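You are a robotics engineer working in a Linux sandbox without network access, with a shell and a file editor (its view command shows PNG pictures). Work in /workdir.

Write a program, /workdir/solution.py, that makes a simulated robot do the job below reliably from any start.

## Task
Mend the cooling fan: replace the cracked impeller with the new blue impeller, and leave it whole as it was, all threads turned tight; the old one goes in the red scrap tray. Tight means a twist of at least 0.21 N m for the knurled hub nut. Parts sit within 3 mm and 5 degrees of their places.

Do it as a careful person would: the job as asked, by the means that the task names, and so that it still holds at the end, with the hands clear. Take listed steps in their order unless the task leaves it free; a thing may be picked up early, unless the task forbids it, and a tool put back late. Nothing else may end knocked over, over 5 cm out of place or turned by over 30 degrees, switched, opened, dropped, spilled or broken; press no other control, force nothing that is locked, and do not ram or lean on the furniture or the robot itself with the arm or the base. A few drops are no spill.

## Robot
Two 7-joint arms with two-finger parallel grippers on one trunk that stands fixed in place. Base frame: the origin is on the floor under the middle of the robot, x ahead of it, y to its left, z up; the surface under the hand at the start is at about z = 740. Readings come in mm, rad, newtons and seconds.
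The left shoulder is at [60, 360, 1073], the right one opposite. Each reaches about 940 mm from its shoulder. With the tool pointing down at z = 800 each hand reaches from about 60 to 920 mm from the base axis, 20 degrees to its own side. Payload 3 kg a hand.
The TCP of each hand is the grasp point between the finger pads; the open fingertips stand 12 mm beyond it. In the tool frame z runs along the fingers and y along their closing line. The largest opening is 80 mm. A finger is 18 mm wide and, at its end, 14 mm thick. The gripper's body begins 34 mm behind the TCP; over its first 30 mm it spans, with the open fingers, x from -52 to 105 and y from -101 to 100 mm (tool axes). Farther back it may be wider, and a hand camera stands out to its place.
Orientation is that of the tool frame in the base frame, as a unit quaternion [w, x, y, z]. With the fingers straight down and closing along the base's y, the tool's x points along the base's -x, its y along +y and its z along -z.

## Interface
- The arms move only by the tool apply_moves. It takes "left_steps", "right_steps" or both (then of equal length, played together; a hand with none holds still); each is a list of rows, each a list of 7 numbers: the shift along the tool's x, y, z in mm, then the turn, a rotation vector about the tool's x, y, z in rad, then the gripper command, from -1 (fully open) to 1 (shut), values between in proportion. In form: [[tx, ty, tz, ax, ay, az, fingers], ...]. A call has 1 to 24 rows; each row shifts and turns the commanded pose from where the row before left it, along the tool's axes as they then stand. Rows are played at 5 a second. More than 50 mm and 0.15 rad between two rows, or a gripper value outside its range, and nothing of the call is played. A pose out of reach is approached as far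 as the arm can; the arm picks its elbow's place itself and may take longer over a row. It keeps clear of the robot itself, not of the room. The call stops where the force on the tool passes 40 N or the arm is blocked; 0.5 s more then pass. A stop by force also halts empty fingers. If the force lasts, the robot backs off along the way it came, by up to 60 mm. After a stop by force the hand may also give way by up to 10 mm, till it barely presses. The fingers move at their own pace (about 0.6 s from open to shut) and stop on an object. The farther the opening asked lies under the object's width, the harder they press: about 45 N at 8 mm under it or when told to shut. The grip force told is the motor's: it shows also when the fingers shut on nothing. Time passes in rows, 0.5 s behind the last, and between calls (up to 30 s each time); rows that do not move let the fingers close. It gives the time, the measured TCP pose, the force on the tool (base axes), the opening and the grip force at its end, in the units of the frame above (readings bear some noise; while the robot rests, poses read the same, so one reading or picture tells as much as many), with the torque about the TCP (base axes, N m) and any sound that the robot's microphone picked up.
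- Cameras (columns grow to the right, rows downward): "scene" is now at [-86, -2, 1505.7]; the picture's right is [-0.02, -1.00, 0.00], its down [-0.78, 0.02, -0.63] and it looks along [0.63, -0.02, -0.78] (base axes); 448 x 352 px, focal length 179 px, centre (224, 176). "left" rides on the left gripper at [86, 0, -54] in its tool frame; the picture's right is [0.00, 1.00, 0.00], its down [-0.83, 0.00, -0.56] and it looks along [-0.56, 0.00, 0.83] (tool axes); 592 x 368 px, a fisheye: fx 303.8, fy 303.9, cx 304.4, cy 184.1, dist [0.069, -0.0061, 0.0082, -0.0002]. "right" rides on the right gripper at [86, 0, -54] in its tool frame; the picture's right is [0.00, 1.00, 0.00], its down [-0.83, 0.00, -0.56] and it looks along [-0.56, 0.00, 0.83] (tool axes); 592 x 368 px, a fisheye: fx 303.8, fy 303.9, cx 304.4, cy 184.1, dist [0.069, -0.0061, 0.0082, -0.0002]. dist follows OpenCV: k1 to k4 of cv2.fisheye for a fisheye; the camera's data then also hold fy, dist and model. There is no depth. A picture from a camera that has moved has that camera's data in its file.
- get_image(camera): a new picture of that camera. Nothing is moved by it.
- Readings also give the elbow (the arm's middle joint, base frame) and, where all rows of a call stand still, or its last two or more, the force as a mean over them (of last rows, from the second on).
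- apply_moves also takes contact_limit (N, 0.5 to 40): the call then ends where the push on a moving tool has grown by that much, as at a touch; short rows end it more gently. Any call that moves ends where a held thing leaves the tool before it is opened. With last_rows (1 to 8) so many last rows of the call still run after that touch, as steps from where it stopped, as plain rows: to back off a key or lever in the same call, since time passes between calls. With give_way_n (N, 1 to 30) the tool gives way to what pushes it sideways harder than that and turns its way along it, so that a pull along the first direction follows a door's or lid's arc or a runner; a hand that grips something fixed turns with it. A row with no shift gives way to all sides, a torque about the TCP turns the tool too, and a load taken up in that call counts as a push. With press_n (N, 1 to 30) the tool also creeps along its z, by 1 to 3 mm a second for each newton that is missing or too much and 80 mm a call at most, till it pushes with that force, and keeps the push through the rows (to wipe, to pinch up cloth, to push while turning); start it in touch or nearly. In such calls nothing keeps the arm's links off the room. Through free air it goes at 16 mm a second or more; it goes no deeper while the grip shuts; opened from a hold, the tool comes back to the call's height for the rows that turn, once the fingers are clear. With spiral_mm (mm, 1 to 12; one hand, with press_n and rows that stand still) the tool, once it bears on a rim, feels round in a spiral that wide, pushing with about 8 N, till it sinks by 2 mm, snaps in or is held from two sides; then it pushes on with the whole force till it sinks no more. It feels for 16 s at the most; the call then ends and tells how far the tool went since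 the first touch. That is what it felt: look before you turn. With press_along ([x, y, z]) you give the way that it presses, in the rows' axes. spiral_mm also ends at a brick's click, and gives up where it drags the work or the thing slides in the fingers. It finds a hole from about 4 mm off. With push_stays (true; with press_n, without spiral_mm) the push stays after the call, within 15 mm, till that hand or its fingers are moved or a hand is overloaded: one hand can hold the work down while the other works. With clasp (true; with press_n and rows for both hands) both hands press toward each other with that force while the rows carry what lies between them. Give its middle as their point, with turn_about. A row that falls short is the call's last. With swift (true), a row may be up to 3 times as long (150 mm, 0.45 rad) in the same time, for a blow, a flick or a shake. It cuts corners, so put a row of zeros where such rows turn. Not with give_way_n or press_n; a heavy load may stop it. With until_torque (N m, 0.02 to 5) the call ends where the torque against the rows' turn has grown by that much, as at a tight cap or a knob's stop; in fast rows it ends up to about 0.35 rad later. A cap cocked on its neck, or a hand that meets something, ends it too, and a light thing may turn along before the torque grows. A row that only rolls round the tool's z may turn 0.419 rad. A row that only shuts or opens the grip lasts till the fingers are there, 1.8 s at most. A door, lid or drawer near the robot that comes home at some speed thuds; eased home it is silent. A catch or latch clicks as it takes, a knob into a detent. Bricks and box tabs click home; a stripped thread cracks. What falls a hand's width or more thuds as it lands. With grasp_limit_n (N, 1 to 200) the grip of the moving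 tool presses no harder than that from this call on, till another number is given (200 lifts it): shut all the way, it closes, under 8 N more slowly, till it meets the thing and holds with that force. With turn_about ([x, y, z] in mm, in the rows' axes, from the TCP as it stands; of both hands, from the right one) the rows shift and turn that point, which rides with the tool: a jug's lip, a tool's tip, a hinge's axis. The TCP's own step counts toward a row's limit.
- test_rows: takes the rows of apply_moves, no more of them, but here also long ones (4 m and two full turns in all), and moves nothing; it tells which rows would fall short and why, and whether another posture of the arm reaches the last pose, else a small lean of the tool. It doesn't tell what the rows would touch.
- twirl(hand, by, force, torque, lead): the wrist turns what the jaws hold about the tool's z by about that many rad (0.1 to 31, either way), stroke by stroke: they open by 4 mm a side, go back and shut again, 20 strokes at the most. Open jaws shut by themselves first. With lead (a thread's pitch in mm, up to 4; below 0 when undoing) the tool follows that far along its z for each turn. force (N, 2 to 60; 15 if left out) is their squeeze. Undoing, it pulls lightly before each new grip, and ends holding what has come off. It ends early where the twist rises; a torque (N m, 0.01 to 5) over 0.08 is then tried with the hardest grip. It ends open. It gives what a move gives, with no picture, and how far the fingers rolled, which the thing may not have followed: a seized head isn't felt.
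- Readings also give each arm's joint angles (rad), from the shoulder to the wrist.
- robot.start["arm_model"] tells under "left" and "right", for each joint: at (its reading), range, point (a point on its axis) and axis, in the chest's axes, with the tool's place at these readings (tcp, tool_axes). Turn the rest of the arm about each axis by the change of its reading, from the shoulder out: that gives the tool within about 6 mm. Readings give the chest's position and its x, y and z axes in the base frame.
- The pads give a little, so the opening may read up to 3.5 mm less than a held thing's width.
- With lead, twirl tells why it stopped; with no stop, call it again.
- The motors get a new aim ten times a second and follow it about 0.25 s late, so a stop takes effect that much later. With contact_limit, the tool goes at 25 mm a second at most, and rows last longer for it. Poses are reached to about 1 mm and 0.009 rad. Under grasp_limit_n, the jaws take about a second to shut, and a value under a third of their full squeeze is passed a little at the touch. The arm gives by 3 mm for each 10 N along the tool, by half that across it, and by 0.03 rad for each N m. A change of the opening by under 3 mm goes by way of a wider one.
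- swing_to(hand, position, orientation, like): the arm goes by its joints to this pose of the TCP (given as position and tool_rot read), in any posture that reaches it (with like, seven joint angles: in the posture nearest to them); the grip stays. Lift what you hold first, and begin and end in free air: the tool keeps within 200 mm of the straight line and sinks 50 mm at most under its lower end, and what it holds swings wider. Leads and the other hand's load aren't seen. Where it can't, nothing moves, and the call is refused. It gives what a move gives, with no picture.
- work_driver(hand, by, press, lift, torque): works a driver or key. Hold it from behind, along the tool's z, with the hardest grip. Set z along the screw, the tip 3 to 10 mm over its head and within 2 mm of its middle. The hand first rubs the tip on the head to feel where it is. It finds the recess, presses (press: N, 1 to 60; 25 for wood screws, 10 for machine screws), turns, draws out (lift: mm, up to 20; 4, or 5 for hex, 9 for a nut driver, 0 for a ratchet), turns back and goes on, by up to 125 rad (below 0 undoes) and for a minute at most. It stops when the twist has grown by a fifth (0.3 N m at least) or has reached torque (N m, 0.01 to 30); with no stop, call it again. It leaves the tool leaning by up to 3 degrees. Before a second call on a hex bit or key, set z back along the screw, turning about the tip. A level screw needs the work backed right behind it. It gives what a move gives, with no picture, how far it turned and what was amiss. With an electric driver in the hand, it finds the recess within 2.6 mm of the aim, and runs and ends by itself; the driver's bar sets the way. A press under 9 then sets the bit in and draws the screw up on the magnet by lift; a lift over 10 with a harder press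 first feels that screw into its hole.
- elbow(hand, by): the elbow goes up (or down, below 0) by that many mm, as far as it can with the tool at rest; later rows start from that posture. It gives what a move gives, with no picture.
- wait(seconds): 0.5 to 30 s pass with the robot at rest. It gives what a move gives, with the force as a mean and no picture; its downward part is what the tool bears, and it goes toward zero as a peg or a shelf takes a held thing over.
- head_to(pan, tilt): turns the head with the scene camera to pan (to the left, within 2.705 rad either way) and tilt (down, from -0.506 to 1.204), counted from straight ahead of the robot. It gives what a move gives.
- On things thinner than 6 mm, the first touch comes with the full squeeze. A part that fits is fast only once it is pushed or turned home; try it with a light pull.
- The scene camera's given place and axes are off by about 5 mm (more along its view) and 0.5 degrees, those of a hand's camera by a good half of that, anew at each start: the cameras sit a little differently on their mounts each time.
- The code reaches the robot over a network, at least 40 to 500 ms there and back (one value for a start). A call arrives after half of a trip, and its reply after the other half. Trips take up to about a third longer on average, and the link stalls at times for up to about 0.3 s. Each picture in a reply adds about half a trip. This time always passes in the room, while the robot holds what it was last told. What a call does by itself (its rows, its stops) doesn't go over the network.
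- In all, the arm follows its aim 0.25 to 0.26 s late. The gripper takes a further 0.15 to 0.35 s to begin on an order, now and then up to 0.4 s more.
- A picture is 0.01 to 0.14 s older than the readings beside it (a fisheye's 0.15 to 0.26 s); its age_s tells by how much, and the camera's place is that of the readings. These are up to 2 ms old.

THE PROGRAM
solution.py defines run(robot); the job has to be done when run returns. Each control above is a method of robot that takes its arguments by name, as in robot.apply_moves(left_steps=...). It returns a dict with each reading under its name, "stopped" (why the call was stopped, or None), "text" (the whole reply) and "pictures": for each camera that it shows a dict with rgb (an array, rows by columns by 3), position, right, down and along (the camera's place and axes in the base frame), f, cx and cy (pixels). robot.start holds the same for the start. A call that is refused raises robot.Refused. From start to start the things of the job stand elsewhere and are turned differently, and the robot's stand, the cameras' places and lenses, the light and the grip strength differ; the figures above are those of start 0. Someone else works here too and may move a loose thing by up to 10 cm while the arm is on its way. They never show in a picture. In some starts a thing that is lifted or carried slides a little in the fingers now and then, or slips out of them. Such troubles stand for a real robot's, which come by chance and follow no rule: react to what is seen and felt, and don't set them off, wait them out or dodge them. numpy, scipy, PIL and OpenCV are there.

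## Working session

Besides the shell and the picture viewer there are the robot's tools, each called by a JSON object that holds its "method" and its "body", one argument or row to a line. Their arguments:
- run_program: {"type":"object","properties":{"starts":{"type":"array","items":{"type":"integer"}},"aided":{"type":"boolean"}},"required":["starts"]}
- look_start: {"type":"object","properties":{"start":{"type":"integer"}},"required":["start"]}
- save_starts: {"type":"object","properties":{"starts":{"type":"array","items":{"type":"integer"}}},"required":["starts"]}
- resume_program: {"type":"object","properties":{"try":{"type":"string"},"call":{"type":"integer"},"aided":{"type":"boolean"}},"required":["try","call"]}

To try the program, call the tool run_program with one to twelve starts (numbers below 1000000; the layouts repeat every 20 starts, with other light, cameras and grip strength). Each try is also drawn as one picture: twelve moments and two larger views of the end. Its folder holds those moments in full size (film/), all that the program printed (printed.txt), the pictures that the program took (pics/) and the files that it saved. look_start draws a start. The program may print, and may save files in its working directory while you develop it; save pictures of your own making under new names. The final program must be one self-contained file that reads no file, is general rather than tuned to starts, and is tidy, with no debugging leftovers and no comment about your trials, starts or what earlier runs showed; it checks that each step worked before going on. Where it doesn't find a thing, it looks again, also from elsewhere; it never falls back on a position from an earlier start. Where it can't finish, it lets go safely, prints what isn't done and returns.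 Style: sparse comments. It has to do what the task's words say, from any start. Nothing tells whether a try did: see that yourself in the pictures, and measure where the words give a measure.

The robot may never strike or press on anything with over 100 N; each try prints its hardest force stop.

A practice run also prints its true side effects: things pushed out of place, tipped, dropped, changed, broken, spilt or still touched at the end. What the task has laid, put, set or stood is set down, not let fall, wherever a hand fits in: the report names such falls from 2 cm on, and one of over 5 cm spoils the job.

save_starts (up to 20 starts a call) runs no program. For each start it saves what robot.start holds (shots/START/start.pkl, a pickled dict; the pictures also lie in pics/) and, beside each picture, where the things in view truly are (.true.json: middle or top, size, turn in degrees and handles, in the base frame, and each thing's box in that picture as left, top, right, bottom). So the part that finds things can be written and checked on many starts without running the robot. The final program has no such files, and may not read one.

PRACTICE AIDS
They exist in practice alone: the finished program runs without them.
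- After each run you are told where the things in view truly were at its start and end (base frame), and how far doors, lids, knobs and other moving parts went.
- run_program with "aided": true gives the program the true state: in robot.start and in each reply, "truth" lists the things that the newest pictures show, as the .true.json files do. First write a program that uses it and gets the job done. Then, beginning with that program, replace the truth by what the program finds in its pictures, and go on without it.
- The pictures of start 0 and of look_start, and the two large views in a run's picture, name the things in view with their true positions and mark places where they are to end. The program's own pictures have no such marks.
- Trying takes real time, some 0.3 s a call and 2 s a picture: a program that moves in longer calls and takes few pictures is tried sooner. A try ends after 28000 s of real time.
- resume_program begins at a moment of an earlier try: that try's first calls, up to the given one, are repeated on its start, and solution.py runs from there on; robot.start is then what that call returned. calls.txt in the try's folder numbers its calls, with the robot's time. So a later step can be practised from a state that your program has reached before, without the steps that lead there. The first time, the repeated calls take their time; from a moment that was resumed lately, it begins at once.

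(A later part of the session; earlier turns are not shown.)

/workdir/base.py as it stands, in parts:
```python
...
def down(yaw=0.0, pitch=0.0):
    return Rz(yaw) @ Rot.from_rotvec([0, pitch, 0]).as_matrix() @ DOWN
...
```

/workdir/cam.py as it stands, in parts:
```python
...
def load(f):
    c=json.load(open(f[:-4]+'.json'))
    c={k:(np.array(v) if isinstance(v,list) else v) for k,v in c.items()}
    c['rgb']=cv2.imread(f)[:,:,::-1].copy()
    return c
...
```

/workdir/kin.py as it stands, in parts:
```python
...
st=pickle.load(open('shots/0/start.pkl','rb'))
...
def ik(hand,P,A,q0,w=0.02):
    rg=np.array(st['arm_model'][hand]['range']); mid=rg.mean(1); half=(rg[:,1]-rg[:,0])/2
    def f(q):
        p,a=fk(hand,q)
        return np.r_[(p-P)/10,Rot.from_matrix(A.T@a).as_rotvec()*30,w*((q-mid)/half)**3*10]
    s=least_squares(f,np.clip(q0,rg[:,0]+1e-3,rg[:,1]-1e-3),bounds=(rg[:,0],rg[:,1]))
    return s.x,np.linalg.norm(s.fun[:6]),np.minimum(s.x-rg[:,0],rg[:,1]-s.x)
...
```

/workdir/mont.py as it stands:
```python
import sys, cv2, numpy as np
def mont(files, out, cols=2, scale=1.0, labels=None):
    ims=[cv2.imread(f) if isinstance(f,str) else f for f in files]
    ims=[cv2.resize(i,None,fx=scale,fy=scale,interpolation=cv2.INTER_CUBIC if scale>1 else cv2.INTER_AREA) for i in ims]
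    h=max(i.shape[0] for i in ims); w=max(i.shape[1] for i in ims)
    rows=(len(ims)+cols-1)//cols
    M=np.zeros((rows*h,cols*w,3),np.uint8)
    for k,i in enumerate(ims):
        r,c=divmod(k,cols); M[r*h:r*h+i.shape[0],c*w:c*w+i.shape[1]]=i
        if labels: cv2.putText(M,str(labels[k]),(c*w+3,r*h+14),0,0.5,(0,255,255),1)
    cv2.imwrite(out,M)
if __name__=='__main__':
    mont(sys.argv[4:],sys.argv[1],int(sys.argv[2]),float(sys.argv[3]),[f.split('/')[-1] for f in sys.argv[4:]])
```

View /workdir/v/m1.png

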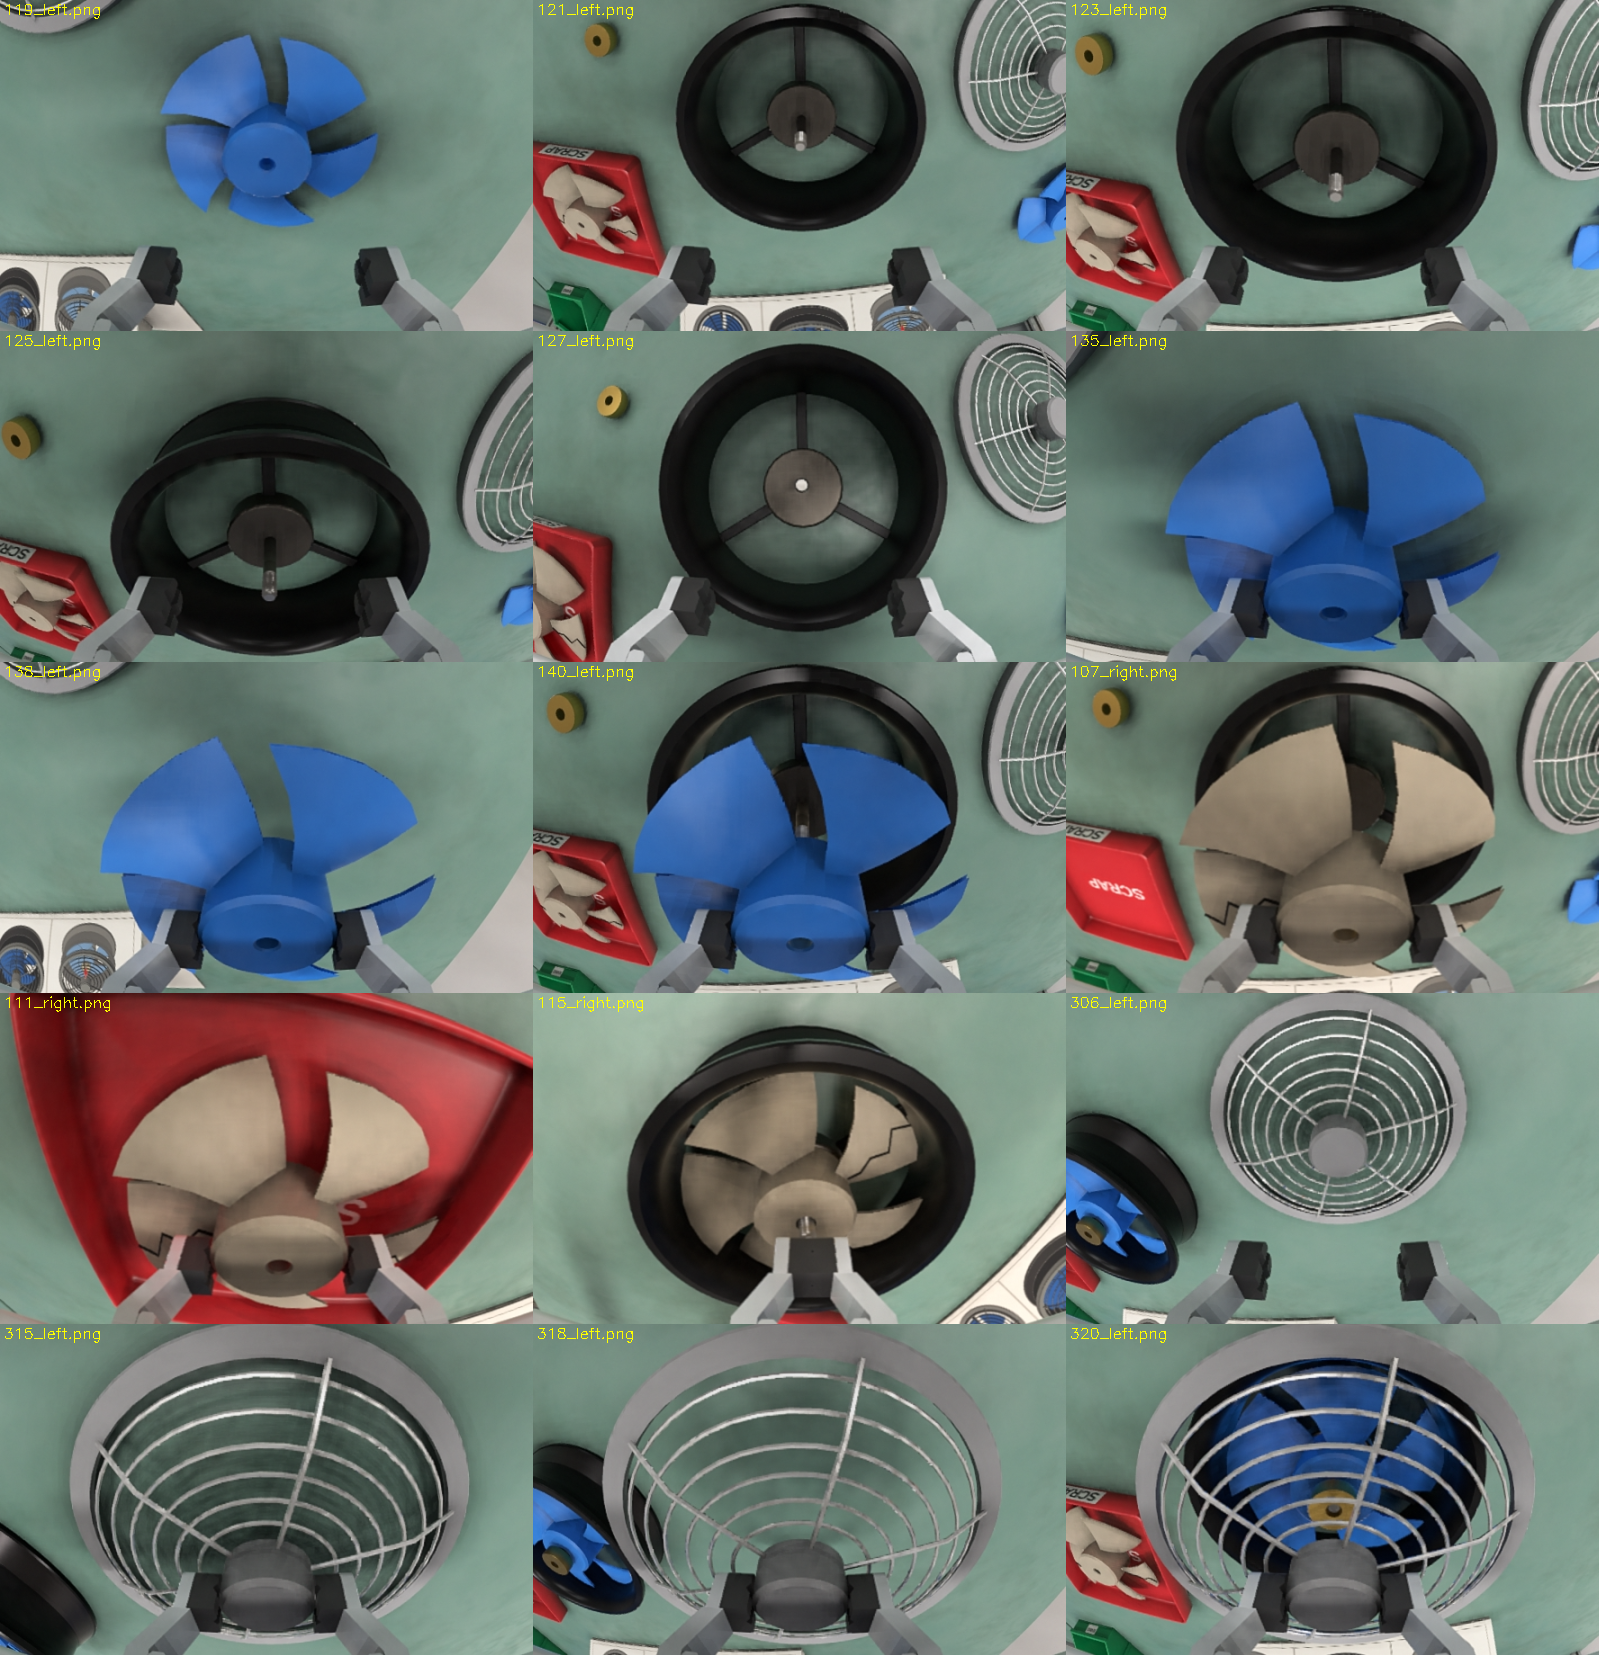

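```bash
cd /workdir; ls v | head -50; python3 mont.py v/m2.png 2 1.6 shots/3/pics/000_scene.png shots/7/pics/000_scene.png shots/11/pics/000_scene.png shots/13/pics/000_scene.png; ls runs/002_start0/pics runs/003_start0/pics | grep png | tr '\n' ' '
```

```text
a.png
b.png
m1.png
scenes.png
000_left.png 000_right.png 000_scene.png 003_left.png 006_left.png 008_left.png 010_left.png 013_left.png 016_left.png 019_left.png 021_left.png 023_left.png 026_left.png 028_left.png 032_left.png 034_left.png 037_left.png 000_left.png 000_right.png 000_scene.png 005_left.png 007_left.png 009_left.png 020_scene.png 022_left.png 027_right.png 030_right.png 032_right.png 034_right.png 035_scene.png 
```

View /workdir/v/m2.png

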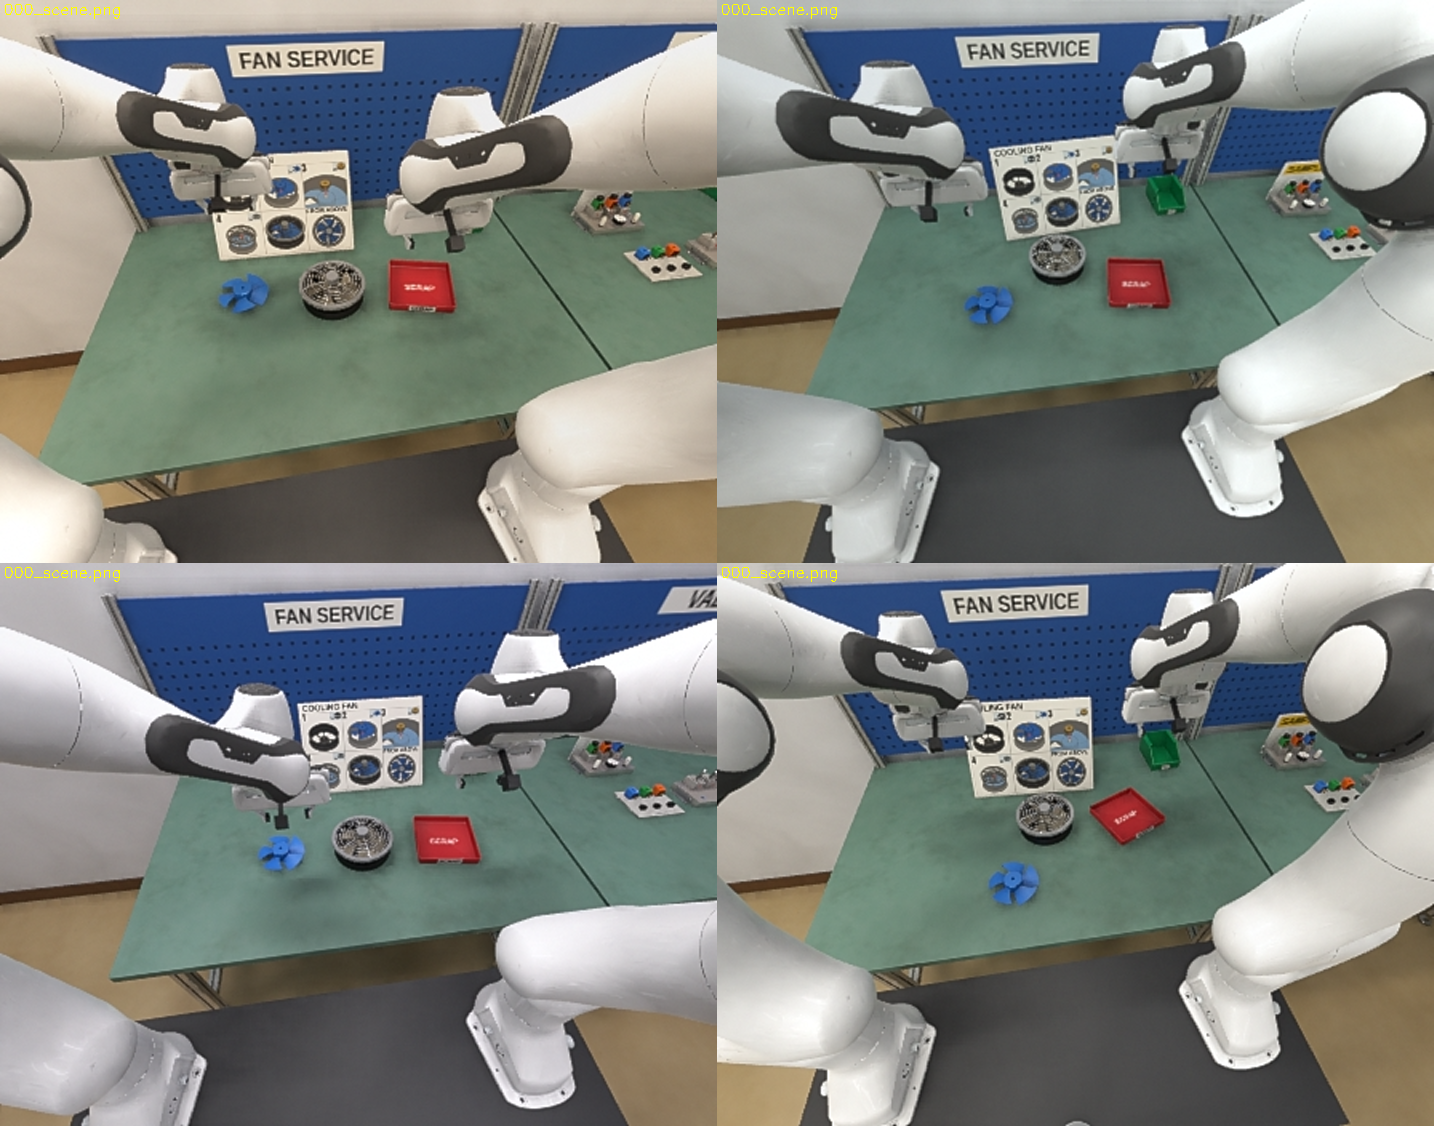

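```bash
cd /workdir; cat > t2.py <<'E'
import numpy as np, json
from kin import *
np.set_printoptions(precision=2,suppress=True,linewidth=150)
print(st['arm_model']['right']['range'], st['arm_model']['left']['range'])
for s in range(20):
    T={}
    for t in json.load(open(f'shots/{s}/pics/000_scene.true.json'))['things']:
        if 'centre' in t: T[t['name']]=t
    fan=np.array(T['fan housing']['centre'])
    tray=T.get('red scrap tray',{}).get('centre'); 
    line=f"{s:2d} fan {fan[:2]} "
    if tray:
        d=np.array(tray)-fan; line+=f"tray {np.hypot(*d[:2]):.0f}@{np.degrees(np.arctan2(d[1],d[0]))%360:.0f} "
    if 'blue impeller' in T:
        d=np.array(T['blue impeller']['centre'])-fan; line+=f"blue {np.hypot(*d[:2]):.0f}@{np.degrees(np.arctan2(d[1],d[0]))%360:.0f} "
    for ph in (165,180,195,210,225,240):
        phi=np.radians(ph); u=np.array([np.cos(phi),np.sin(phi),0])
        q=np.array(st['arm_model']['right']['at'])
        for k in np.linspace(0.1,1,10):
            q,e,m=ik('right',np.array([*fan[:2],756+200*(1-k)])+93*u*k,down(phi*min(1,k*2),np.radians(48)*max(0,2*k-1)),q)
        line+=f"| {ph}: e{e:.1f} m{m.min():.2f} j{m.argmin()+1} "
    print(line)
E
python3 t2.py
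```

```text
[[-2.86234, 2.86234], [-1.72788, 1.72788], [-2.86234, 2.86234], [0.10472, 3.03687], [-2.86234, 2.86234], [-0.57596, 3.12414], [-3.64774, 2.07694]] [[-2.86234, 2.86234], [-1.72788, 1.72788], [-2.86234, 2.86234], [0.10472, 3.03687], [-2.86234, 2.86234], [-0.57596, 3.12414], [-3.64774, 2.07694]]
 0 fan [479.   3.] tray 297@292 blue 351@71 | 165: e0.0 m0.78 j4 | 180: e0.0 m0.68 j4 | 195: e0.0 m0.50 j5 | 210: e0.0 m0.10 j5 | 225: e0.4 m0.00 j5 | 240: e0.0 m0.09 j5 
 1 fan [540.  53.] tray 333@293 blue 290@51 | 165: e0.0 m1.01 j4 | 180: e0.0 m0.91 j4 | 195: e0.0 m0.56 j5 | 210: e0.0 m0.18 j5 | 225: e0.0 m0.03 j5 | 240: e0.0 m0.19 j5 
 2 fan [640. 127.] tray 264@271 blue 253@100 | 165: e0.0 m0.80 j2 | 180: e0.0 m0.86 j2 | 195: e0.0 m0.77 j5 | 210: e0.0 m0.35 j5 | 225: e0.0 m0.23 j5 | 240: e0.0 m0.36 j2 
 3 fan [615. -60.] tray 252@269 blue 252@80 | 165: e0.0 m0.92 j4 | 180: e0.0 m0.64 j5 | 195: e0.0 m0.24 j5 | 210: e0.0 m0.03 j5 | 225: e0.0 m0.14 j5 | 240: e0.0 m0.36 j2 
 4 fan [685. -63.] tray 256@253 blue 283@117 | 165: e0.0 m0.96 j2 | 180: e0.0 m0.64 j5 | 195: e0.0 m0.25 j5 | 210: e0.0 m0.12 j5 | 225: e0.0 m0.30 j5 | 240: e0.0 m0.42 j6 
 5 fan [660.  49.] tray 321@265 blue 228@82 | 165: e0.0 m0.89 j2 | 180: e0.0 m0.93 j2 | 195: e0.0 m0.51 j5 | 210: e0.0 m0.21 j5 | 225: e0.0 m0.21 j5 | 240: e0.0 m0.36 j2 
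 6 fan [613.  59.] tray 290@271 blue 235@74 | 165: e0.0 m0.94 j2 | 180: e0.0 m0.98 j2 | 195: e0.0 m0.54 j5 | 210: e0.0 m0.20 j5 | 225: e0.0 m0.13 j5 | 240: e0.0 m0.34 j2 
 7 fan [617. -36.] tray 263@245 blue 258@122 | 165: e0.0 m0.97 j4 | 180: e0.0 m0.72 j5 | 195: e0.0 m0.29 j5 | 210: e0.0 m0.06 j5 | 225: e0.0 m0.13 j5 | 240: e0.0 m0.35 j2 
 8 fan [499.  31.] tray 254@283 blue 242@75 | 165: e0.0 m0.89 j4 | 180: e0.0 m0.78 j4 | 195: e0.0 m0.55 j5 | 210: e0.0 m0.16 j5 | 225: e0.0 m0.00 j5 | 240: e0.0 m0.11 j5 
 9 fan [654.  33.] tray 275@247 blue 253@107 | 165: e0.0 m0.91 j2 | 180: e0.0 m0.96 j2 | 195: e0.0 m0.46 j5 | 210: e0.0 m0.18 j5 | 225: e0.0 m0.19 j5 | 240: e0.0 m0.36 j2 
10 fan [628.  72.] tray 297@255 blue 257@104 | 165: e0.0 m0.90 j2 | 180: e0.0 m0.95 j2 | 195: e0.0 m0.57 j5 | 210: e0.0 m0.23 j5 | 225: e0.0 m0.16 j5 | 240: e0.0 m0.35 j2 
11 fan [ 572. -119.] tray 259@269 blue 244@87 | 165: e0.0 m0.72 j4 | 180: e0.0 m0.49 j5 | 195: e0.0 m0.10 j5 | 210: e0.1 m0.00 j5 | 225: e0.0 m0.12 j5 | 240: e0.0 m0.37 j2 
12 fan [653.  37.] tray 278@266 blue 224@94 | 165: e0.0 m0.91 j2 | 180: e0.0 m0.96 j2 | 195: e0.0 m0.47 j5 | 210: e0.0 m0.19 j5 | 225: e0.0 m0.19 j5 | 240: e0.0 m0.36 j2 
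13 fan [612. -16.] tray 267@268 blue 238@153 | 165: e0.0 m0.99 j4 | 180: e0.0 m0.79 j5 | 195: e0.0 m0.34 j5 | 210: e0.0 m0.08 j5 | 225: e0.0 m0.11 j5 | 240: e0.0 m0.34 j2 
14 fan [ 747. -117.] tray 269@239 blue 231@86 | 165: e0.0 m0.92 j2 | 180: e0.0 m0.52 j5 | 195: e0.0 m0.22 j5 | 210: e0.0 m0.21 j5 | 225: e0.0 m0.36 j2 | 240: e0.0 m0.03 j7 
15 fan [560.  54.] tray 321@292 blue 233@72 | 165: e0.0 m1.00 j2 | 180: e0.0 m0.95 j4 | 195: e0.0 m0.55 j5 | 210: e0.0 m0.18 j5 | 225: e0.0 m0.05 j5 | 240: e0.0 m0.24 j5 
16 fan [599.  13.] tray 264@275 blue 273@87 | 165: e0.0 m1.00 j2 | 180: e0.0 m0.90 j5 | 195: e0.0 m0.42 j5 | 210: e0.0 m0.11 j5 | 225: e0.0 m0.09 j5 | 240: e0.0 m0.33 j2 
17 fan [568. -49.] tray 232@280 blue 278@77 | 165: e0.0 m0.83 j4 | 180: e0.0 m0.70 j5 | 195: e0.0 m0.28 j5 | 210: e0.0 m0.00 j5 | 225: e0.0 m0.04 j5 | 240: e0.0 m0.32 j2 
18 fan [622. -94.] tray 298@271 blue 246@104 | 165: e0.0 m0.88 j4 | 180: e0.0 m0.54 j5 | 195: e0.0 m0.16 j5 | 210: e0.0 m0.01 j5 | 225: e0.0 m0.19 j5 | 240: e0.0 m0.40 j2 
19 fan [758.  94.] tray 284@265 blue 242@108 | 165: e0.0 m0.65 j2 | 180: e0.0 m0.73 j2 | 195: e0.0 m0.76 j2 | 210: e0.0 m0.44 j5 | 225: e0.0 m0.41 j2 | 240: e0.0 m0.31 j2 
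```

```bash
cd /workdir; grep -l "heard: pop" runs/*/printed.txt; cat $(grep -l "heard: pop" runs/*/printed.txt | tail -1) | cut -c1-220 | head -50; ls runs/019_start0 runs/019_start0/pics | head -30; cat runs/018_start0/printed.txt | grep -v '##' | cut -c1-200 | tail -45
```

```text
runs/008_start0/printed.txt
 right t 3.0 p [ 460.7 -216.3  950.1] yaw -95.0 w 0.1 gf 34.5 F [-0.1  0.  -0.6] T [ 0.02  0.   -0.01] stop None None
 right t 4.7 p [ 467.1 -126.4  800. ] yaw -95.4 w 0.1 gf 34.4 F [-0.5  0.7 -0.4] T [-0.01  0.02  0.03] stop None None
 left t 7.8 p [480.1  63.2 949.5] yaw -94.9 w 52.1 gf 0.1 F [-0.8 -0.4  0.6] T [ 0.03 -0.04  0.  ] stop None None
 left t 8.9 p [479.2   4.1 900.5] yaw -95.2 w 52.1 gf 0.0 F [-0.1  0.9  0.5] T [-0.05 -0.04  0.03] stop None None
 left t 10.4 p [476.9   1.  824.4] yaw -94.9 w 52.1 gf 0.0 F [ 0.   0.5 -0.2] T [0.01 0.05 0.01] stop None None
 left t 11.8 p [477.2   1.1 824.5] yaw -94.9 w 34.9 gf 45.0 F [ 0.4 -0.1  0.1] T [-0.05  0.08 -0.04] stop None None
 right t 14.4 p [ 469.  -100.3  760.8] yaw -95.0 w 0.1 gf 34.4 F [-0.1  0.6 -0.2] T [0.04 0.02 0.01] stop None None
 right t 15.4 p [469.8 -95.  757.7] yaw -95.0 w 0.1 gf 34.3 F [-0.4 -0.3  0.4] T [ 0.01  0.04 -0.03] stop None None
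 right t 17.1 p [471.5 -90.2 757.2] yaw -95.0 w 0.1 gf 34.9 F [-0.4 -0.6  0. ] T [0.   0.02 0.01] stop stopped in row 5 (right hand): the force on the tool changed by as much as was asked; the commanded pose now lies on 
   ## ["stopped in row 5 (right hand): the force on the tool changed by as much as was asked; the commanded pose now lies on the row's line, as far along as the tool got"]
r 93.49901393275812
 left t 17.1 p [477.2   1.7 824.8] yaw -94.8 w 34.9 gf 45.3 F [1.5 0.6 1.4] T [-0.01  0.1   0.  ] stop stopped in row 5 (right hand): the force on the tool changed by as much as was asked; the commanded pose now lies on 
      housing [477, 4, 770] -108 t0; blue [591, 336, 756] -85 t0; nut [477, 4, 795] -108 t0; guard [477, 4, 808] -108 t0; cracked [477, 4, 772] -108 t0
[0.26, 0.534, 0.173, 2.342, 1.813, 0.663, 0.326] [0.44, 0.435, 0.253, 2.215, -0.216, 0.511, -0.794]
up left t 18.7 p [478.9   2.5 824.6] yaw -94.9 w 34.9 gf 44.4 F [-0.1 -0.4 -4.1] T [-0.13 -0.3  -0.03] stop None None
       right t 18.7 p [471.7 -90.4 757.1] yaw -95.0 w 0.1 gf 34.8 F [-0.2  0.8 -0.3] T [ 0.01  0.01 -0.01] stop None None
up left t 19.6 p [479.1   4.  827. ] yaw -94.8 w 34.9 gf 44.6 F [-0.4 -0.2 -8.5] T [-0.01 -0.01  0.03] stop None None
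       right t 19.6 p [471.7 -90.3 757.1] yaw -95.0 w 0.1 gf 34.2 F [ 0.2  0.1 -0.5] T [0.   0.   0.01] stop None None
up left t 20.7 p [479.8   2.2 833. ] yaw -95.4 w 34.9 gf 45.3 F [-0.6 -1.  -0.9] T [-0.02  0.01 -0.02] stop None None
   ## ['heard: pop']
       right t 20.7 p [471.4 -90.4 756. ] yaw -95.0 w 0.1 gf 34.3 F [ 0.6 -0.5  0.2] T [ 0.01 -0.01  0.02] stop None None
up left t 21.6 p [478.4   3.6 831.3] yaw -94.9 w 34.9 gf 45.0 F [ 0.2 -0.1 -0.8] T [0.05 0.   0.01] stop None None
       right t 21.6 p [471.4 -90.4 756. ] yaw -95.0 w 0.1 gf 34.5 F [0.8 0.5 0.5] T [-0.01  0.02 -0.03] stop None None
up left t 22.6 p [478.8   2.7 834. ] yaw -94.9 w 34.9 gf 45.4 F [ 0.3  0.4 -0.2] T [-0.01 -0.01 -0.01] stop None None
       right t 22.6 p [471.3 -90.3 756. ] yaw -95.0 w 0.1 gf 34.4 F [-0.5  0.  -1.3] T [ 0.   -0.03  0.01] stop None None
up left t 23.5 p [478.7   3.  835.6] yaw -94.9 w 34.9 gf 45.1 F [-0.5  0.1 -0.9] T [ 0.    0.05 -0.01] stop None None
       right t 23.5 p [471.4 -90.4 756. ] yaw -95.0 w 0.1 gf 35.0 F [ 0.2 -0.4  0.7] T [ 0.03  0.03 -0.01] stop None None
up left t 24.4 p [479.2   3.2 838. ] yaw -94.9 w 34.9 gf 44.7 F [ 0.   0.4 -1.5] T [0.02 0.   0.  ] stop None None
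       right t 24.4 p [471.4 -90.4 756. ] yaw -95.0 w 0.1 gf 34.5 F [-0.7  0.1  0. ] T [0.   0.01 0.01] stop None None
up left t 25.3 p [479.5   1.9 840. ] yaw -94.9 w 34.9 gf 44.4 F [-0.2  0.4 -0.1] T [-0.02  0.01  0.01] stop None None
       right t 25.3 p [471.4 -90.4 756. ] yaw -95.0 w 0.1 gf 35.1 F [-0.5 -0.3 -0.2] T [0.01 0.02 0.03] stop None None
up left t 26.2 p [478.3   3.  841.9] yaw -95.3 w 34.9 gf 45.0 F [0.  0.7 0.2] T [0.01 0.01 0.02] stop None None
       right t 26.2 p [471.4 -90.4 756. ] yaw -95.0 w 0.1 gf 34.3 F [-0.4 -0.1 -0.6] T [ 0.    0.01 -0.04] stop None None
up left t 27.2 p [479.9   3.1 844.1] yaw -94.8 w 34.9 gf 45.0 F [ 0.4 -1.  -1.4] T [ 0.    0.   -0.02] stop None None
       right t 27.2 p [471.3 -90.3 756. ] yaw -95.0 w 0.1 gf 34.6 F [-0.4  0.1  0. ] T [-0.03  0.    0.01] stop None None
      housing [479, 6, 770] -108 t0; blue [591, 336, 756] -85 t0; nut [479, 6, 795] -108 t0; guard [480, 6, 827] -108 t1; cracked [479, 6, 772] -108 t0
runs/019_start0:
calls.txt
film
film.png
pics
printed.txt
solution.py

runs/019_start0/pics:
301_scene.json
301_scene.png
306_left.json
306_left.png
315_left.json
315_left.png
316_scene.json
316_scene.png
318_left.json
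318_left.png
320_left.json
320_left.png
326_scene.json
326_scene.png
333_scene.json
333_scene.png
341_scene.json
341_scene.png
349_scene.json
349_scene.png
359_scene.json
left_grip_force: 0.1
left_joint angles: [0.25, -0.361, -0.086, 2.8, -0.049, 0.703, 0.206]
left_elbow: [25.6, 373.8, 1397.5]
right_position: [481.1, -10.1, 804.3]
right_tool_rot: [-0.001, 0.986, 0.165, -0.001]
right_wrist_force: [-4.9, -3.7, 18.2]
right_mean force: [-5.2, -4.55, 19.48]
right_ft_torque: [-0.08, 0.02, 0.08]
right_grip_width: 26.4
right_grip_force: 44.3
right_joint angles: [-0.08, 0.637, 0.731, 2.168, -0.757, 0.614, -2.269]
right_elbow: [299.9, -323.4, 1290.1]
right joints allow a turn about the tool's z of: [5.585, -1.571]
chest position: [-0.4, -0.1, 1072.9]
chest axes: [[1.0, 0.0, 0.0004], [0.0, 1.0, 0.0001], [-0.0004, -0.0001, 1.0]]
head pan, tilt: [-0.024, 0.894]
stops so far: 1, the hardest at 40 N
turn r t 514.3 p [481.3 -10.  803.9] e [0. 0. 0.] yaw 196.1 q7 -2.217 w 26.4 gf 44.3 F [-4.5 -5.9 18.8] T [-0.07  0.03  0.07]
turn r t 516.2 p [481.4 -10.  803.5] e [0. 0. 0.] yaw 193.6 q7 -2.18 w 26.4 gf 44.4 F [-5.3 -4.4 18. ] T [-0.01  0.01  0.12]
turn r t 518.1 p [481.4  -9.9 803.1] e [0. 0. 0.] yaw 190.7 q7 -2.135 w 26.4 gf 44.5 F [-2.7 -4.8 21.1] T [-0.04  0.07  0.18]
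      housing [481, -10, 770] -88 t0; nut [481, -10, 795] 58 t0
turn r t 520.4 p [481.5  -9.9 802.8] e [0. 0. 0.] yaw 188.0 q7 -2.094 w 26.4 gf 43.6 F [-3.9 -5.  19.6] T [-0.05  0.06  0.25]
turn r t 522.3 p [481.5 -10.  802.5] e [0. 0. 0.] yaw 185.2 q7 -2.046 w 26.4 gf 44.5 F [-2.2 -5.8 18.3] T [-0.03  0.07  0.23]
turn r t 524.2 p [481.7 -10.  802.1] e [0. 0. 0.] yaw 182.1 q7 -2.004 w 26.9 gf 44.5 F [-1.5 -3.5 17.9] T [-0.26  0.05  0.34]
      housing [481, -10, 770] -88 t0; nut [481, -10, 795] 52 t0
turn r t 526.5 p [481.9  -9.8 802. ] e [0. 0. 0.] yaw 179.7 q7 -1.963 w 26.9 gf 44.6 F [-2.9 -2.4 18.4] T [ 0.31 -0.02  0.26]
turn r t 528.4 p [482.4  -9.9 802.1] e [0. 0. 0.] yaw 176.8 q7 -1.92 w 27.0 gf 44.6 F [-2.2 -0.9 17. ] T [-0.42  0.08  0.27]
turn r t 530.3 p [482.8 -10.  802.1] e [0. 0. 0.] yaw 173.7 q7 -1.873 w 27.0 gf 45.1 F [-1.  -5.1 18.5] T [ 0.26 -0.03  0.28]
      housing [481, -10, 770] -88 t0; nut [481, -10, 795] 48 t0
turn r t 532.6 p [482.9  -9.9 801.9] e [0. 0. 0.] yaw 170.9 q7 -1.831 w 27.0 gf 45.1 F [-1.9 -7.  21.6] T [-0.04  0.1   0.23]
turn r t 534.5 p [483.2 -10.  801.9] e [0. 0. 0.] yaw 168.0 q7 -1.789 w 27.0 gf 44.9 F [-1.9 -6.7 24.1] T [-0.25  0.07  0.2 ]
turn r t 536.4 p [483.3 -10.2 801.9] e [0. 0. 0.] yaw 164.7 q7 -1.737 w 27.0 gf 45.4 F [ 2.  -5.7 22.5] T [-0.39  0.15  0.11]
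      housing [481, -10, 770] -88 t0; nut [481, -10, 795] 47 t0
turn r t 538.7 p [483.1 -10.3 802. ] e [0. 0. 0.] yaw 162.1 q7 -1.693 w 26.9 gf 44.9 F [ 0.5 -1.9 15.7] T [-0.31  0.1   0.19]
turn r t 540.6 p [483.4 -10.6 802. ] e [0. 0. 0.] yaw 159.0 q7 -1.649 w 26.5 gf 45.0 F [ 0.7 -3.7 20.4] T [-0.39  0.14  0.04]
turn r t 542.5 p [483.3 -10.6 801.9] e [0. 0. 0.] yaw 156.0 q7 -1.606 w 26.4 gf 44.8 F [-3.2 -6.9 23.6] T [-0.17  0.08  0.01]
      housing [481, -10, 770] -88 t0; nut [481, -10, 795] 47 t0
turn r t 544.8 p [483.2 -10.7 802. ] e [0. 0. 0.] yaw 153.2 q7 -1.562 w 26.3 gf 44.4 F [-1.9 -5.8 20.4] T [ 0.25 -0.03  0.13]
turn r t 546.7 p [483.1 -10.8 802. ] e [0. 0. 0.] yaw 150.7 q7 -1.525 w 26.5 gf 43.7 F [-0.1 -1.9 17.7] T [-0.13  0.    0.26]
turn r t 548.6 p [483.1 -10.7 802. ] e [0. 0. 0.] yaw 148.0 q7 -1.482 w 26.5 gf 44.0 F [ 0.6 -4.  20.1] T [-0.24  0.24  0.22]
      housing [481, -9, 770] -88 t0; nut [481, -9, 795] 46 t0
turn r t 550.9 p [483.2 -10.4 801.9] e [0. 0. 0.] yaw 145.3 q7 -1.442 w 26.5 gf 43.9 F [-2.1 -4.8 20.4] T [ 0.18 -0.15  0.43]
turn r t 552.8 p [482.9  -9.6 801.9] e [0. 0. 0.] yaw 142.3 q7 -1.395 w 26.6 gf 44.8 F [ 2.2 -0.8 18.1] T [-0.13  0.04  0.29]
turn r t 554.7 p [482.8  -9.6 801.9] e [0. 0. 0.] yaw 139.7 q7 -1.353 w 26.6 gf 44.7 F [ 1.9 -1.1 18.7] T [-0.26  0.28  0.44]
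      housing [481, -8, 770] -90 t0; nut [481, -8, 795] 42 t0
```

```bash
mkdir -p /workdir/src && cd /workdir/src && cat > motion.py <<'E'
import cv2
import numpy as np
from scipy.optimize import least_squares
from scipy.spatial.transform import Rotation

UP = np.array([0.0, 0.0, 1.0])
TABLE = 740.0


class Trouble(Exception):
    pass


class Lost(Trouble):
    pass


def turn(*vector):
    return Rotation.from_rotvec(vector).as_matrix()


def pointing_down(yaw, pitch=0.0):
    return turn(0, 0, yaw) @ turn(0, pitch, 0) @ np.diag([-1.0, 1.0, -1.0])


def wrap(angle, period=2 * np.pi):
    return (angle + period / 2) % period - period / 2


def heading(angle):
    return np.array([np.cos(angle), np.sin(angle)])


def at(xy, z):
    return np.array([xy[0], xy[1], z], float)


class Arm:
    def __init__(self, robot, name):
        self.robot, self.name = robot, name
        self.side = 1 if name == "left" else -1
        self.fingers = -1.0
        self.held_width = None
        self.read(robot.start)

    def read(self, reply):
        self.reply = reply
        w, x, y, z = reply[self.name + "_tool_rot"]
        self.axes = Rotation.from_quat([x, y, z, w]).as_matrix()
        self.place = np.array(reply[self.name + "_position"], float)
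        self.width = reply[self.name + "_grip_width"]
        self.force = np.array(reply.get(self.name + "_mean force", reply[self.name + "_wrist_force"]))
        self.twist = reply[self.name + "_ft_torque"][2]
        # The last joint tells which whole turn the yaw is on.
        rough = self.bearing(self.place) + self.side * reply[self.name + "_joint angles"][6]
        self.yaw = rough + wrap(np.arctan2(-self.axes[0, 1], self.axes[1, 1]) - rough)
        self.pitch = np.arcsin(np.clip(self.axes[2, 0], -1, 1))

    def bearing(self, point):
        return np.arctan2(point[1] - 360 * self.side, point[0] - 60)

    def play(self, steps, **options):
        """Plays rows of six numbers; tells whether they were cut short."""
        self.heard = ""
        for first in range(0, len(steps), 24):
            rows = [[float(v) for v in step] + [self.fingers] for step in steps[first:first + 24]]
            self.read(self.robot.apply_moves(**{self.name + "_steps": rows}, **options))
            note(self, options)  #dbg
            self.heard += " ".join(line for line in self.reply["text"].split("\n") if line.startswith("heard"))
            if self.held_width and self.width < self.held_width - 8:
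                self.held_width = None
                raise Lost("a part slipped out of the %s hand" % self.name)
            if self.reply["stopped"] or "out of reach" in self.reply["text"]:
                return True
        return False

    def go(self, goal, yaw=None, pitch=0.0, step=40.0, **options):
        yaw = self.yaw if yaw is None else yaw
        shift = goal - self.place
        swing = np.hypot(yaw - self.yaw, pitch - self.pitch)
        count = int(max(np.linalg.norm(shift) / step, swing / 0.13)) + 1
        steps, axes = [], self.axes
        for part in np.arange(1, count + 1) / count:
            after = pointing_down(self.yaw + (yaw - self.yaw) * part, self.pitch + (pitch - self.pitch) * part)
            steps.append([*(axes.T @ shift / count), *Rotation.from_matrix(axes.T @ after).as_rotvec()])
            axes = after
        return self.play(steps, **options)

    def reach(self, goal, yaw=None, pitch=0.0, within=None, step=40.0):
        """A move through free air, repeated until it is as exact as asked."""
        yaw = self.yaw if yaw is None else yaw
        for _ in range(5):
            self.go(goal, yaw, pitch, step)
            miss = self.place - goal
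            if np.linalg.norm(miss) < 8 and (within is None or np.hypot(*miss[:2]) < within and abs(miss[2]) < 1.2):
                return
        if np.linalg.norm(miss) > 8:
            raise Trouble("the %s hand can't get to %s" % (self.name, goal.round()))

    def shift(self, vector, step=10.0, **options):
        count = int(np.linalg.norm(vector) / step) + 1
        return self.play([[*(self.axes.T @ vector / count), 0, 0, 0]] * count, **options)

    def lower(self, z, limit=3.0, step=2.0):
        """Sinks to z; tells whether it touched something on the way."""
        return self.shift((z - self.place[2]) * UP, step, contact_limit=limit)

    def rise(self, z, step=25.0):
        if z > self.place[2]:
            self.shift((z - self.place[2]) * UP, step)

    def roll(self, angle, step=0.4, **options):
        """Clockwise from above for an angle over zero."""
        count = int(abs(angle) / step) + 1
        return self.play([[0, 0, 0, 0, 0, angle / count]] * count, **options)

    def rest(self, rows=1, **options):
        return self.play([[0] * 6] * rows, **options)

    def open(self, width):
        self.held_width = None
        self.fingers = 1 - width / 40
        self.rest()

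    def shut(self, squeeze=200):
        self.fingers = 1.0
        self.rest(grasp_limit_n=squeeze)

    def retire(self):
        self.rise(900)
        self.reach(at((470, 430 * self.side), 960), 0.0)
E
cat > dev.py <<'E'
import pickle, time
LOG = []
TRUTH = {}
SHORT = {'fan housing': 'housing', 'finger guard': 'guard', 'knurled hub nut': 'nut', 'cracked impeller': 'old', 'blue impeller': 'new', 'red scrap tray': 'tray'}
def dbg(*a):
    print(*[np.round(x, 2) if isinstance(x, (np.ndarray, float, np.floating)) else x for x in a])
def note(arm, options):
    for l in arm.reply['text'].split('\n'):
        if l.startswith(('left_', 'right_', 'chest', 'head', 'time', 'left joints', 'right joints', 'stops so far')) or 'changed by as much as was asked' in l or not l.strip(): continue
        print('   ##', arm.name, arm.reply['time'], arm.place.round(1), l[:200])
def record(label, reply, camera):
    p = reply['pictures'][camera]
    T = {SHORT[t['name']]: t for t in reply.get('truth', []) if t['name'] in SHORT and 'centre' in t}
    TRUTH.update(T)
    e = {k: v for k, v in p.items() if k != 'rgb'}
    e.update(label=label, camera=camera, png=cv2.imencode('.png', p['rgb'])[1], truth=T, time=reply['time'])
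    for h in ('left', 'right'):
        for k in ('position', 'tool_rot', 'grip_width'): e[h + '_' + k] = reply[h + '_' + k]
    LOG.append(e)
def dump():
    pickle.dump(LOG, open('data.pkl', 'wb'))
def tell(tag, arm=None, part=None):
    s = '; '.join(f"{k} {[int(v) for v in t['centre']]} {t['yaw']:.0f} t{t['tilt']}" for k, t in LOG[-1]['truth'].items())
    if part and part in LOG[-1]['truth']:
        t = LOG[-1]['truth'][part]
        s = f"INHAND {part} {(arm.axes.T @ (np.array(t['centre']) - arm.place)).round(1)} yaw {wrap(t['yaw'] - np.degrees(arm.yaw), 360):.0f} tilt {t['tilt']} w {arm.width}"
    print(f"[{LOG[-1]['time']:.0f}] {tag}: {s}")
E
cat > aided.py <<'E'
class Job:
    def __init__(s, robot):
        s.robot = robot; s.left = Arm(robot, 'left'); s.right = Arm(robot, 'right')
    def pic(s, arm, label, part=None, quiet=False):
        cam = arm.name if arm else 'scene'
        d = s.robot.get_image(camera=cam); record(label, d, cam)
        if arm: arm.read(d)
        if not quiet: tell(label, arm, part)
    def xy(s, name): return np.array(TRUTH[name]['centre'][:2], float)
    def look(s, arm, name, z, yaw, label, back=20, pitch=0.0, part=None, quiet=True):
        for i in range(3):
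            c = s.xy(name)
            arm.reach(at(c - back * heading(yaw), z), yaw, pitch); s.pic(arm, label, part, quiet)
            if np.linalg.norm(s.xy(name) - c) < 6: break
            print('MOVED', name, c, s.xy(name))
    def spot(s, prefer, radius, fan_gap):
        best = None
        for x in range(340, 700, 10):
            for y in range(-350, 400, 10):
                p = np.array([x, y], float)
                clear = min(np.linalg.norm(p - s.xy('housing')) - fan_gap, np.linalg.norm(p - s.xy('new')) - 70 - radius, np.linalg.norm(p - s.xy('tray')) - 127 - radius, x - 300 - radius, np.linalg.norm(p - s.xy('guard')) - 91 - radius)
                cost = np.linalg.norm(p - prefer) - 20 * min(clear, 0)
                if best is None or cost < best[0]: best = cost, p
        return best[1]
    def grasp(s, arm, name, hover, z, yaw, opening, width, label):
        arm.open(opening)
        for i in range(3):
            c = s.xy(name); arm.reach(at(c, hover), yaw, within=0.7); s.pic(arm, label + '_hover', quiet=True)
            if np.linalg.norm(s.xy(name) - c) < 3: break
            print('MOVED', name, c, s.xy(name))
        hit = arm.lower(z, step=4); arm.shut(); arm.held_width = width
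        s.pic(arm, label + '_held', name); dbg('  hit', hit, arm.place, arm.reply[arm.name + '_grip_force'])
    def work(s):
        L, R = s.left, s.right
        s.pic(None, 'scene0'); L.retire(); R.retire(); s.pic(None, 'scene1')
        for A in (R, L):
            k = -A.side
            for yaw, z, back, pitch in ((0, 930, 20, 0), (0, 860, 0, 0), (90, 880, 0, 0.6), (90, 930, 20, 0), (180, 930, 20, 0), (180, 860, 0, 0)):
                s.look(A, 'housing', z, np.radians(k * yaw), 'calib', back if not pitch else -70, pitch)
            if A is R: R.retire()
        best = None
        for phi in np.radians(np.arange(155, 201, 5)):
            u = heading(phi); v = heading(phi + np.pi / 2); c = s.xy('housing')
            pts = np.array([c + 140 * u + k * v for k in range(-100, 101, 20)] + [c + 195 * u])
            clear = min(np.linalg.norm(pts - s.xy('new'), axis=1).min() - 69, np.linalg.norm(pts - s.xy('tray'), axis=1).min() - 127, 25) - 10 * abs(phi - 3.05)
            if best is None or clear > best[0]: best = clear, phi
        phi = best[1]; u = heading(phi); dbg('phi', np.degrees(phi), best[0]); lift_yaw = phi - 2 * np.pi
        s.grasp(L, 'guard', 850, 825, lift_yaw, 52, 35, 'guard_on_fan')
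        c = L.place[:2].copy(); tilt = np.radians(48)
        R.shut(); R.reach(at(c + 230 * u + [0, -120], 900), phi, 0.3); R.reach(at(c + 170 * u, 830), phi, tilt); R.reach(at(c + 130 * u, 795), phi, tilt)
        s.pic(R, 'holder', quiet=True)
        hit = R.go(at(c + 104 * u, 760), phi, tilt, contact_limit=4); dbg('holder', hit, R.place, R.reply['right_joint angles'])
        hit = R.go(at(c + 100 * u, 757), phi, tilt, contact_limit=4)
        hit = R.go(at(c + 84 * u, 756), phi, tilt, step=2, contact_limit=4); dbg('holder', hit, R.place, (R.place[:2] - c) @ u)
        L.read(R.reply)
        for i in range(10):
            L.shift(1.5 * UP); R.read(L.reply); dbg('  pull', L.place, L.force, R.place, R.force)
            if 'pop' in L.heard: break
        s.pic(L, 'guard_popped', 'guard'); tell('popped')
        R.read(L.reply); R.go(at(c + 130 * u, 795), phi, tilt); R.reach(at(c + 170 * u, 830), phi, tilt); R.reach(at(c + 230 * u + [0, -120], 900), phi, 0.3); R.open(44); R.retire()
        L.read(R.reply); L.rise(860); s.pic(L, 'guard_lifted', 'guard')
        park = s.spot(s.xy('housing') + [-120, 190], 115, 215); dbg('park', park)
        L.reach(at(park, 860), -np.pi / 2); s.pic(L, 'guard_carried', 'guard')
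        L.reach(at(park, 800), -np.pi / 2); s.pic(L, 'guard_low', 'guard')
        hit = L.lower(765); dbg('set', hit, L.place); L.open(52); L.rise(870); s.pic(L, 'guard_parked'); L.retire()
        # nut off
        hi = R.bearing(s.xy('housing')) + np.radians(180); lo = hi - 1.5 * np.pi
        s.look(R, 'housing', 925, 0.0, 'housing_old', quiet=False)
        for i in range(14):
            c = s.xy('housing'); R.reach(at(c, 825), lo, within=0.6); s.pic(R, 'nut_hover', quiet=i % 3 != 0)
            hit = R.lower(806.5, step=4)
            if i == 0:
                R.shut(); s.pic(R, 'nut_held', 'nut'); dbg('gf', R.reply['right_grip_force']); R.rest(2, press_n=8); tw = []
                for j in range(14):
                    R.play([[0, 0, 0, 0, 0, -0.025]] + [[0] * 6], press_n=8); tw.append((round(np.degrees(R.yaw - lo), 1), R.twist))
                dbg('break', tw, R.place); s.pic(R, 'nut_loose')
            else: R.shut(25)
            stop = R.roll(R.yaw - hi, 0.3, press_n=5, give_way_n=2, until_torque=0.15); dbg('undo', i, hit, stop, R.place, R.width, R.twist)
            if i >= 6:
                z = R.place[2]; stuck = R.shift(8 * UP, 1.5, contact_limit=3); dbg('  pull', stuck, R.place[2] - z, R.force)
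                if not stuck: break
                R.shift((z - R.place[2]) * UP)
            R.open(44); R.rise(822); R.roll(R.yaw - lo)
        R.shut(); R.held_width = 26.6; R.rise(835); s.pic(R, 'nut_lifted', 'nut'); tell('after nut')
        park = s.spot(s.xy('housing') + [-170, -130], 50, 205); dbg('park', park)
        R.reach(at(park, 835), np.pi / 2); s.pic(R, 'nut_carried', 'nut'); R.reach(at(park, 775)); s.pic(R, 'nut_low', 'nut')
        hit = R.lower(745); dbg('set', hit, R.place); R.open(44); R.rise(830); s.pic(R, 'nut_parked')
        # old out
        R.rise(880); s.look(R, 'tray', 930, 0.0, 'tray', quiet=False)
        s.look(R, 'housing', 925, 0.0, 'housing_old')
        s.grasp(R, 'old', 830, 790, 0.0, 64, 51, 'old_on_fan')
        R.rise(855, 10); s.pic(R, 'old_lifted', 'old')
        s.look(R, 'tray', 855, 0.0, 'old_over_tray', 0, part='old', quiet=False)
        R.reach(at(s.xy('tray'), 810)); s.pic(R, 'old_low', 'old'); hit = R.lower(760); dbg('set', hit, R.place); R.open(70); R.rise(880); s.pic(R, 'old_in_tray'); R.retire()
        # new in
        s.pic(None, 'scene2'); L.read(R.reply)
        s.look(L, 'housing', 925, 0.0, 'housing_empty')
        s.look(L, 'new', 880, 0.0, 'new_on_table', quiet=False)
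        s.grasp(L, 'new', 815, 774, 0.0, 68, 51, 'new_on_table')
        L.rise(855, 15); s.pic(L, 'new_lifted', 'new')
        s.look(L, 'housing', 880, 0.0, 'new_over_fan', 0, part='new', quiet=False)
        off = s.xy('new') - L.place[:2]
        L.reach(at(s.xy('housing') - off, 845), 0.0, within=0.4); s.pic(L, 'new_above_shaft', 'new')
        hit = L.lower(780); dbg('insert', hit, L.place)
        if L.place[2] > 810:
            L.rest(2, press_n=4, spiral_mm=4); dbg('spiral', L.place); hit = L.lower(775); dbg('insert', hit, L.place)
        s.pic(L, 'new_seated', 'new'); L.open(68); L.rise(870); s.pic(L, 'new_released'); L.retire()
        # nut on
        R.read(L.reply); s.look(R, 'nut', 850, 0.0, 'nut_on_table', quiet=False)
        s.grasp(R, 'nut', 790, 754.5, 0.0, 50, 26.6, 'nut_on_table')
        R.rise(840, 15); s.pic(R, 'nut_lifted', 'nut')
        hi = R.bearing(s.xy('housing')) + np.radians(180); lo = hi - 1.5 * np.pi
        s.look(R, 'housing', 880, hi, 'nut_over_fan', 0, part='nut', quiet=False)
        off = s.xy('nut') - R.place[:2]
        R.reach(at(s.xy('housing') - off, 826), hi, within=0.4); s.pic(R, 'nut_above_shaft', 'nut')
        hit = R.lower(800); dbg('nut touch', hit, R.place); s.pic(R, 'nut_on_shaft', 'nut')
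        if R.place[2] - 7.5 > 804:
            R.rest(2, press_n=4, spiral_mm=3); dbg('spiral', R.place)
        R.held_width = None
        for i in range(14):
            if i:
                R.open(44); R.rise(822); R.roll(R.yaw - hi); R.reach(at(s.xy('housing'), 825), hi, within=0.6); s.pic(R, 'nut_hover', quiet=i % 3 != 0); R.lower(806.5, step=4)
            R.shut(25)
            stop = R.roll(R.yaw - lo, 0.3, press_n=5, give_way_n=2, until_torque=0.12); dbg('do', i, stop, R.place, R.width, R.twist, np.degrees(hi - R.yaw))
            if stop: break
        R.open(44); R.rise(822); R.reach(at(s.xy('housing'), 825), hi - 2, within=0.6); s.pic(R, 'nut_hover'); R.lower(806.5, step=4); R.shut(); y0 = R.yaw
        R.rest(2, press_n=8); tw = []
        for j in range(30):
            R.play([[0, 0, 0, 0, 0, 0.025]] + [[0] * 6], press_n=8); tw.append((round(np.degrees(y0 - R.yaw), 1), R.twist))
            if np.mean([t[1] for t in tw[-2:]]) > 0.31: break
        dbg('tighten', tw, R.place); s.pic(R, 'nut_tight'); R.open(44); R.rise(870); s.pic(R, 'nut_done'); R.retire()
        # guard on
        L.read(R.reply); s.look(L, 'housing', 925, 0.0, 'housing_new')
        s.look(L, 'guard', 885, -np.pi / 2, 'guard_on_table', quiet=False)
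        s.grasp(L, 'guard', 805, 776.5, -np.pi / 2, 52, 35, 'guard_on_table')
        L.rise(860, 15); s.pic(L, 'guard_lifted', 'guard')
        s.look(L, 'housing', 880, lift_yaw, 'guard_over_fan', 0, part='guard', quiet=False)
        off = s.xy('guard') - L.place[:2]
        L.reach(at(s.xy('housing') - off, 850), lift_yaw, within=0.4); s.pic(L, 'guard_above_fan', 'guard')
        hit = L.lower(815, 6); dbg('guard down', hit, L.place, L.heard); s.pic(L, 'guard_seated', 'guard')
        z = L.place[2]; stuck = L.shift(6 * UP, 1.0, contact_limit=3); dbg('  pull', stuck, L.place[2] - z, L.force); L.shift((z - L.place[2]) * UP)
        L.open(52); s.look(L, 'housing', 930, lift_yaw, 'final', quiet=False); L.retire(); s.pic(None, 'scene3')

def run(robot):
    try: Job(robot).work()
    except Trouble as e:
        print('TROUBLE', e); j = robot.get_image(camera='scene'); record('trouble', j, 'scene'); tell('trouble')
        for c in ('left', 'right'): record('trouble', robot.get_image(camera=c), c)
    finally: dump()
E
cat motion.py dev.py aided.py > ../solution.py; cd ..; python3 -c "import solution"
```

```text
(no output)
```

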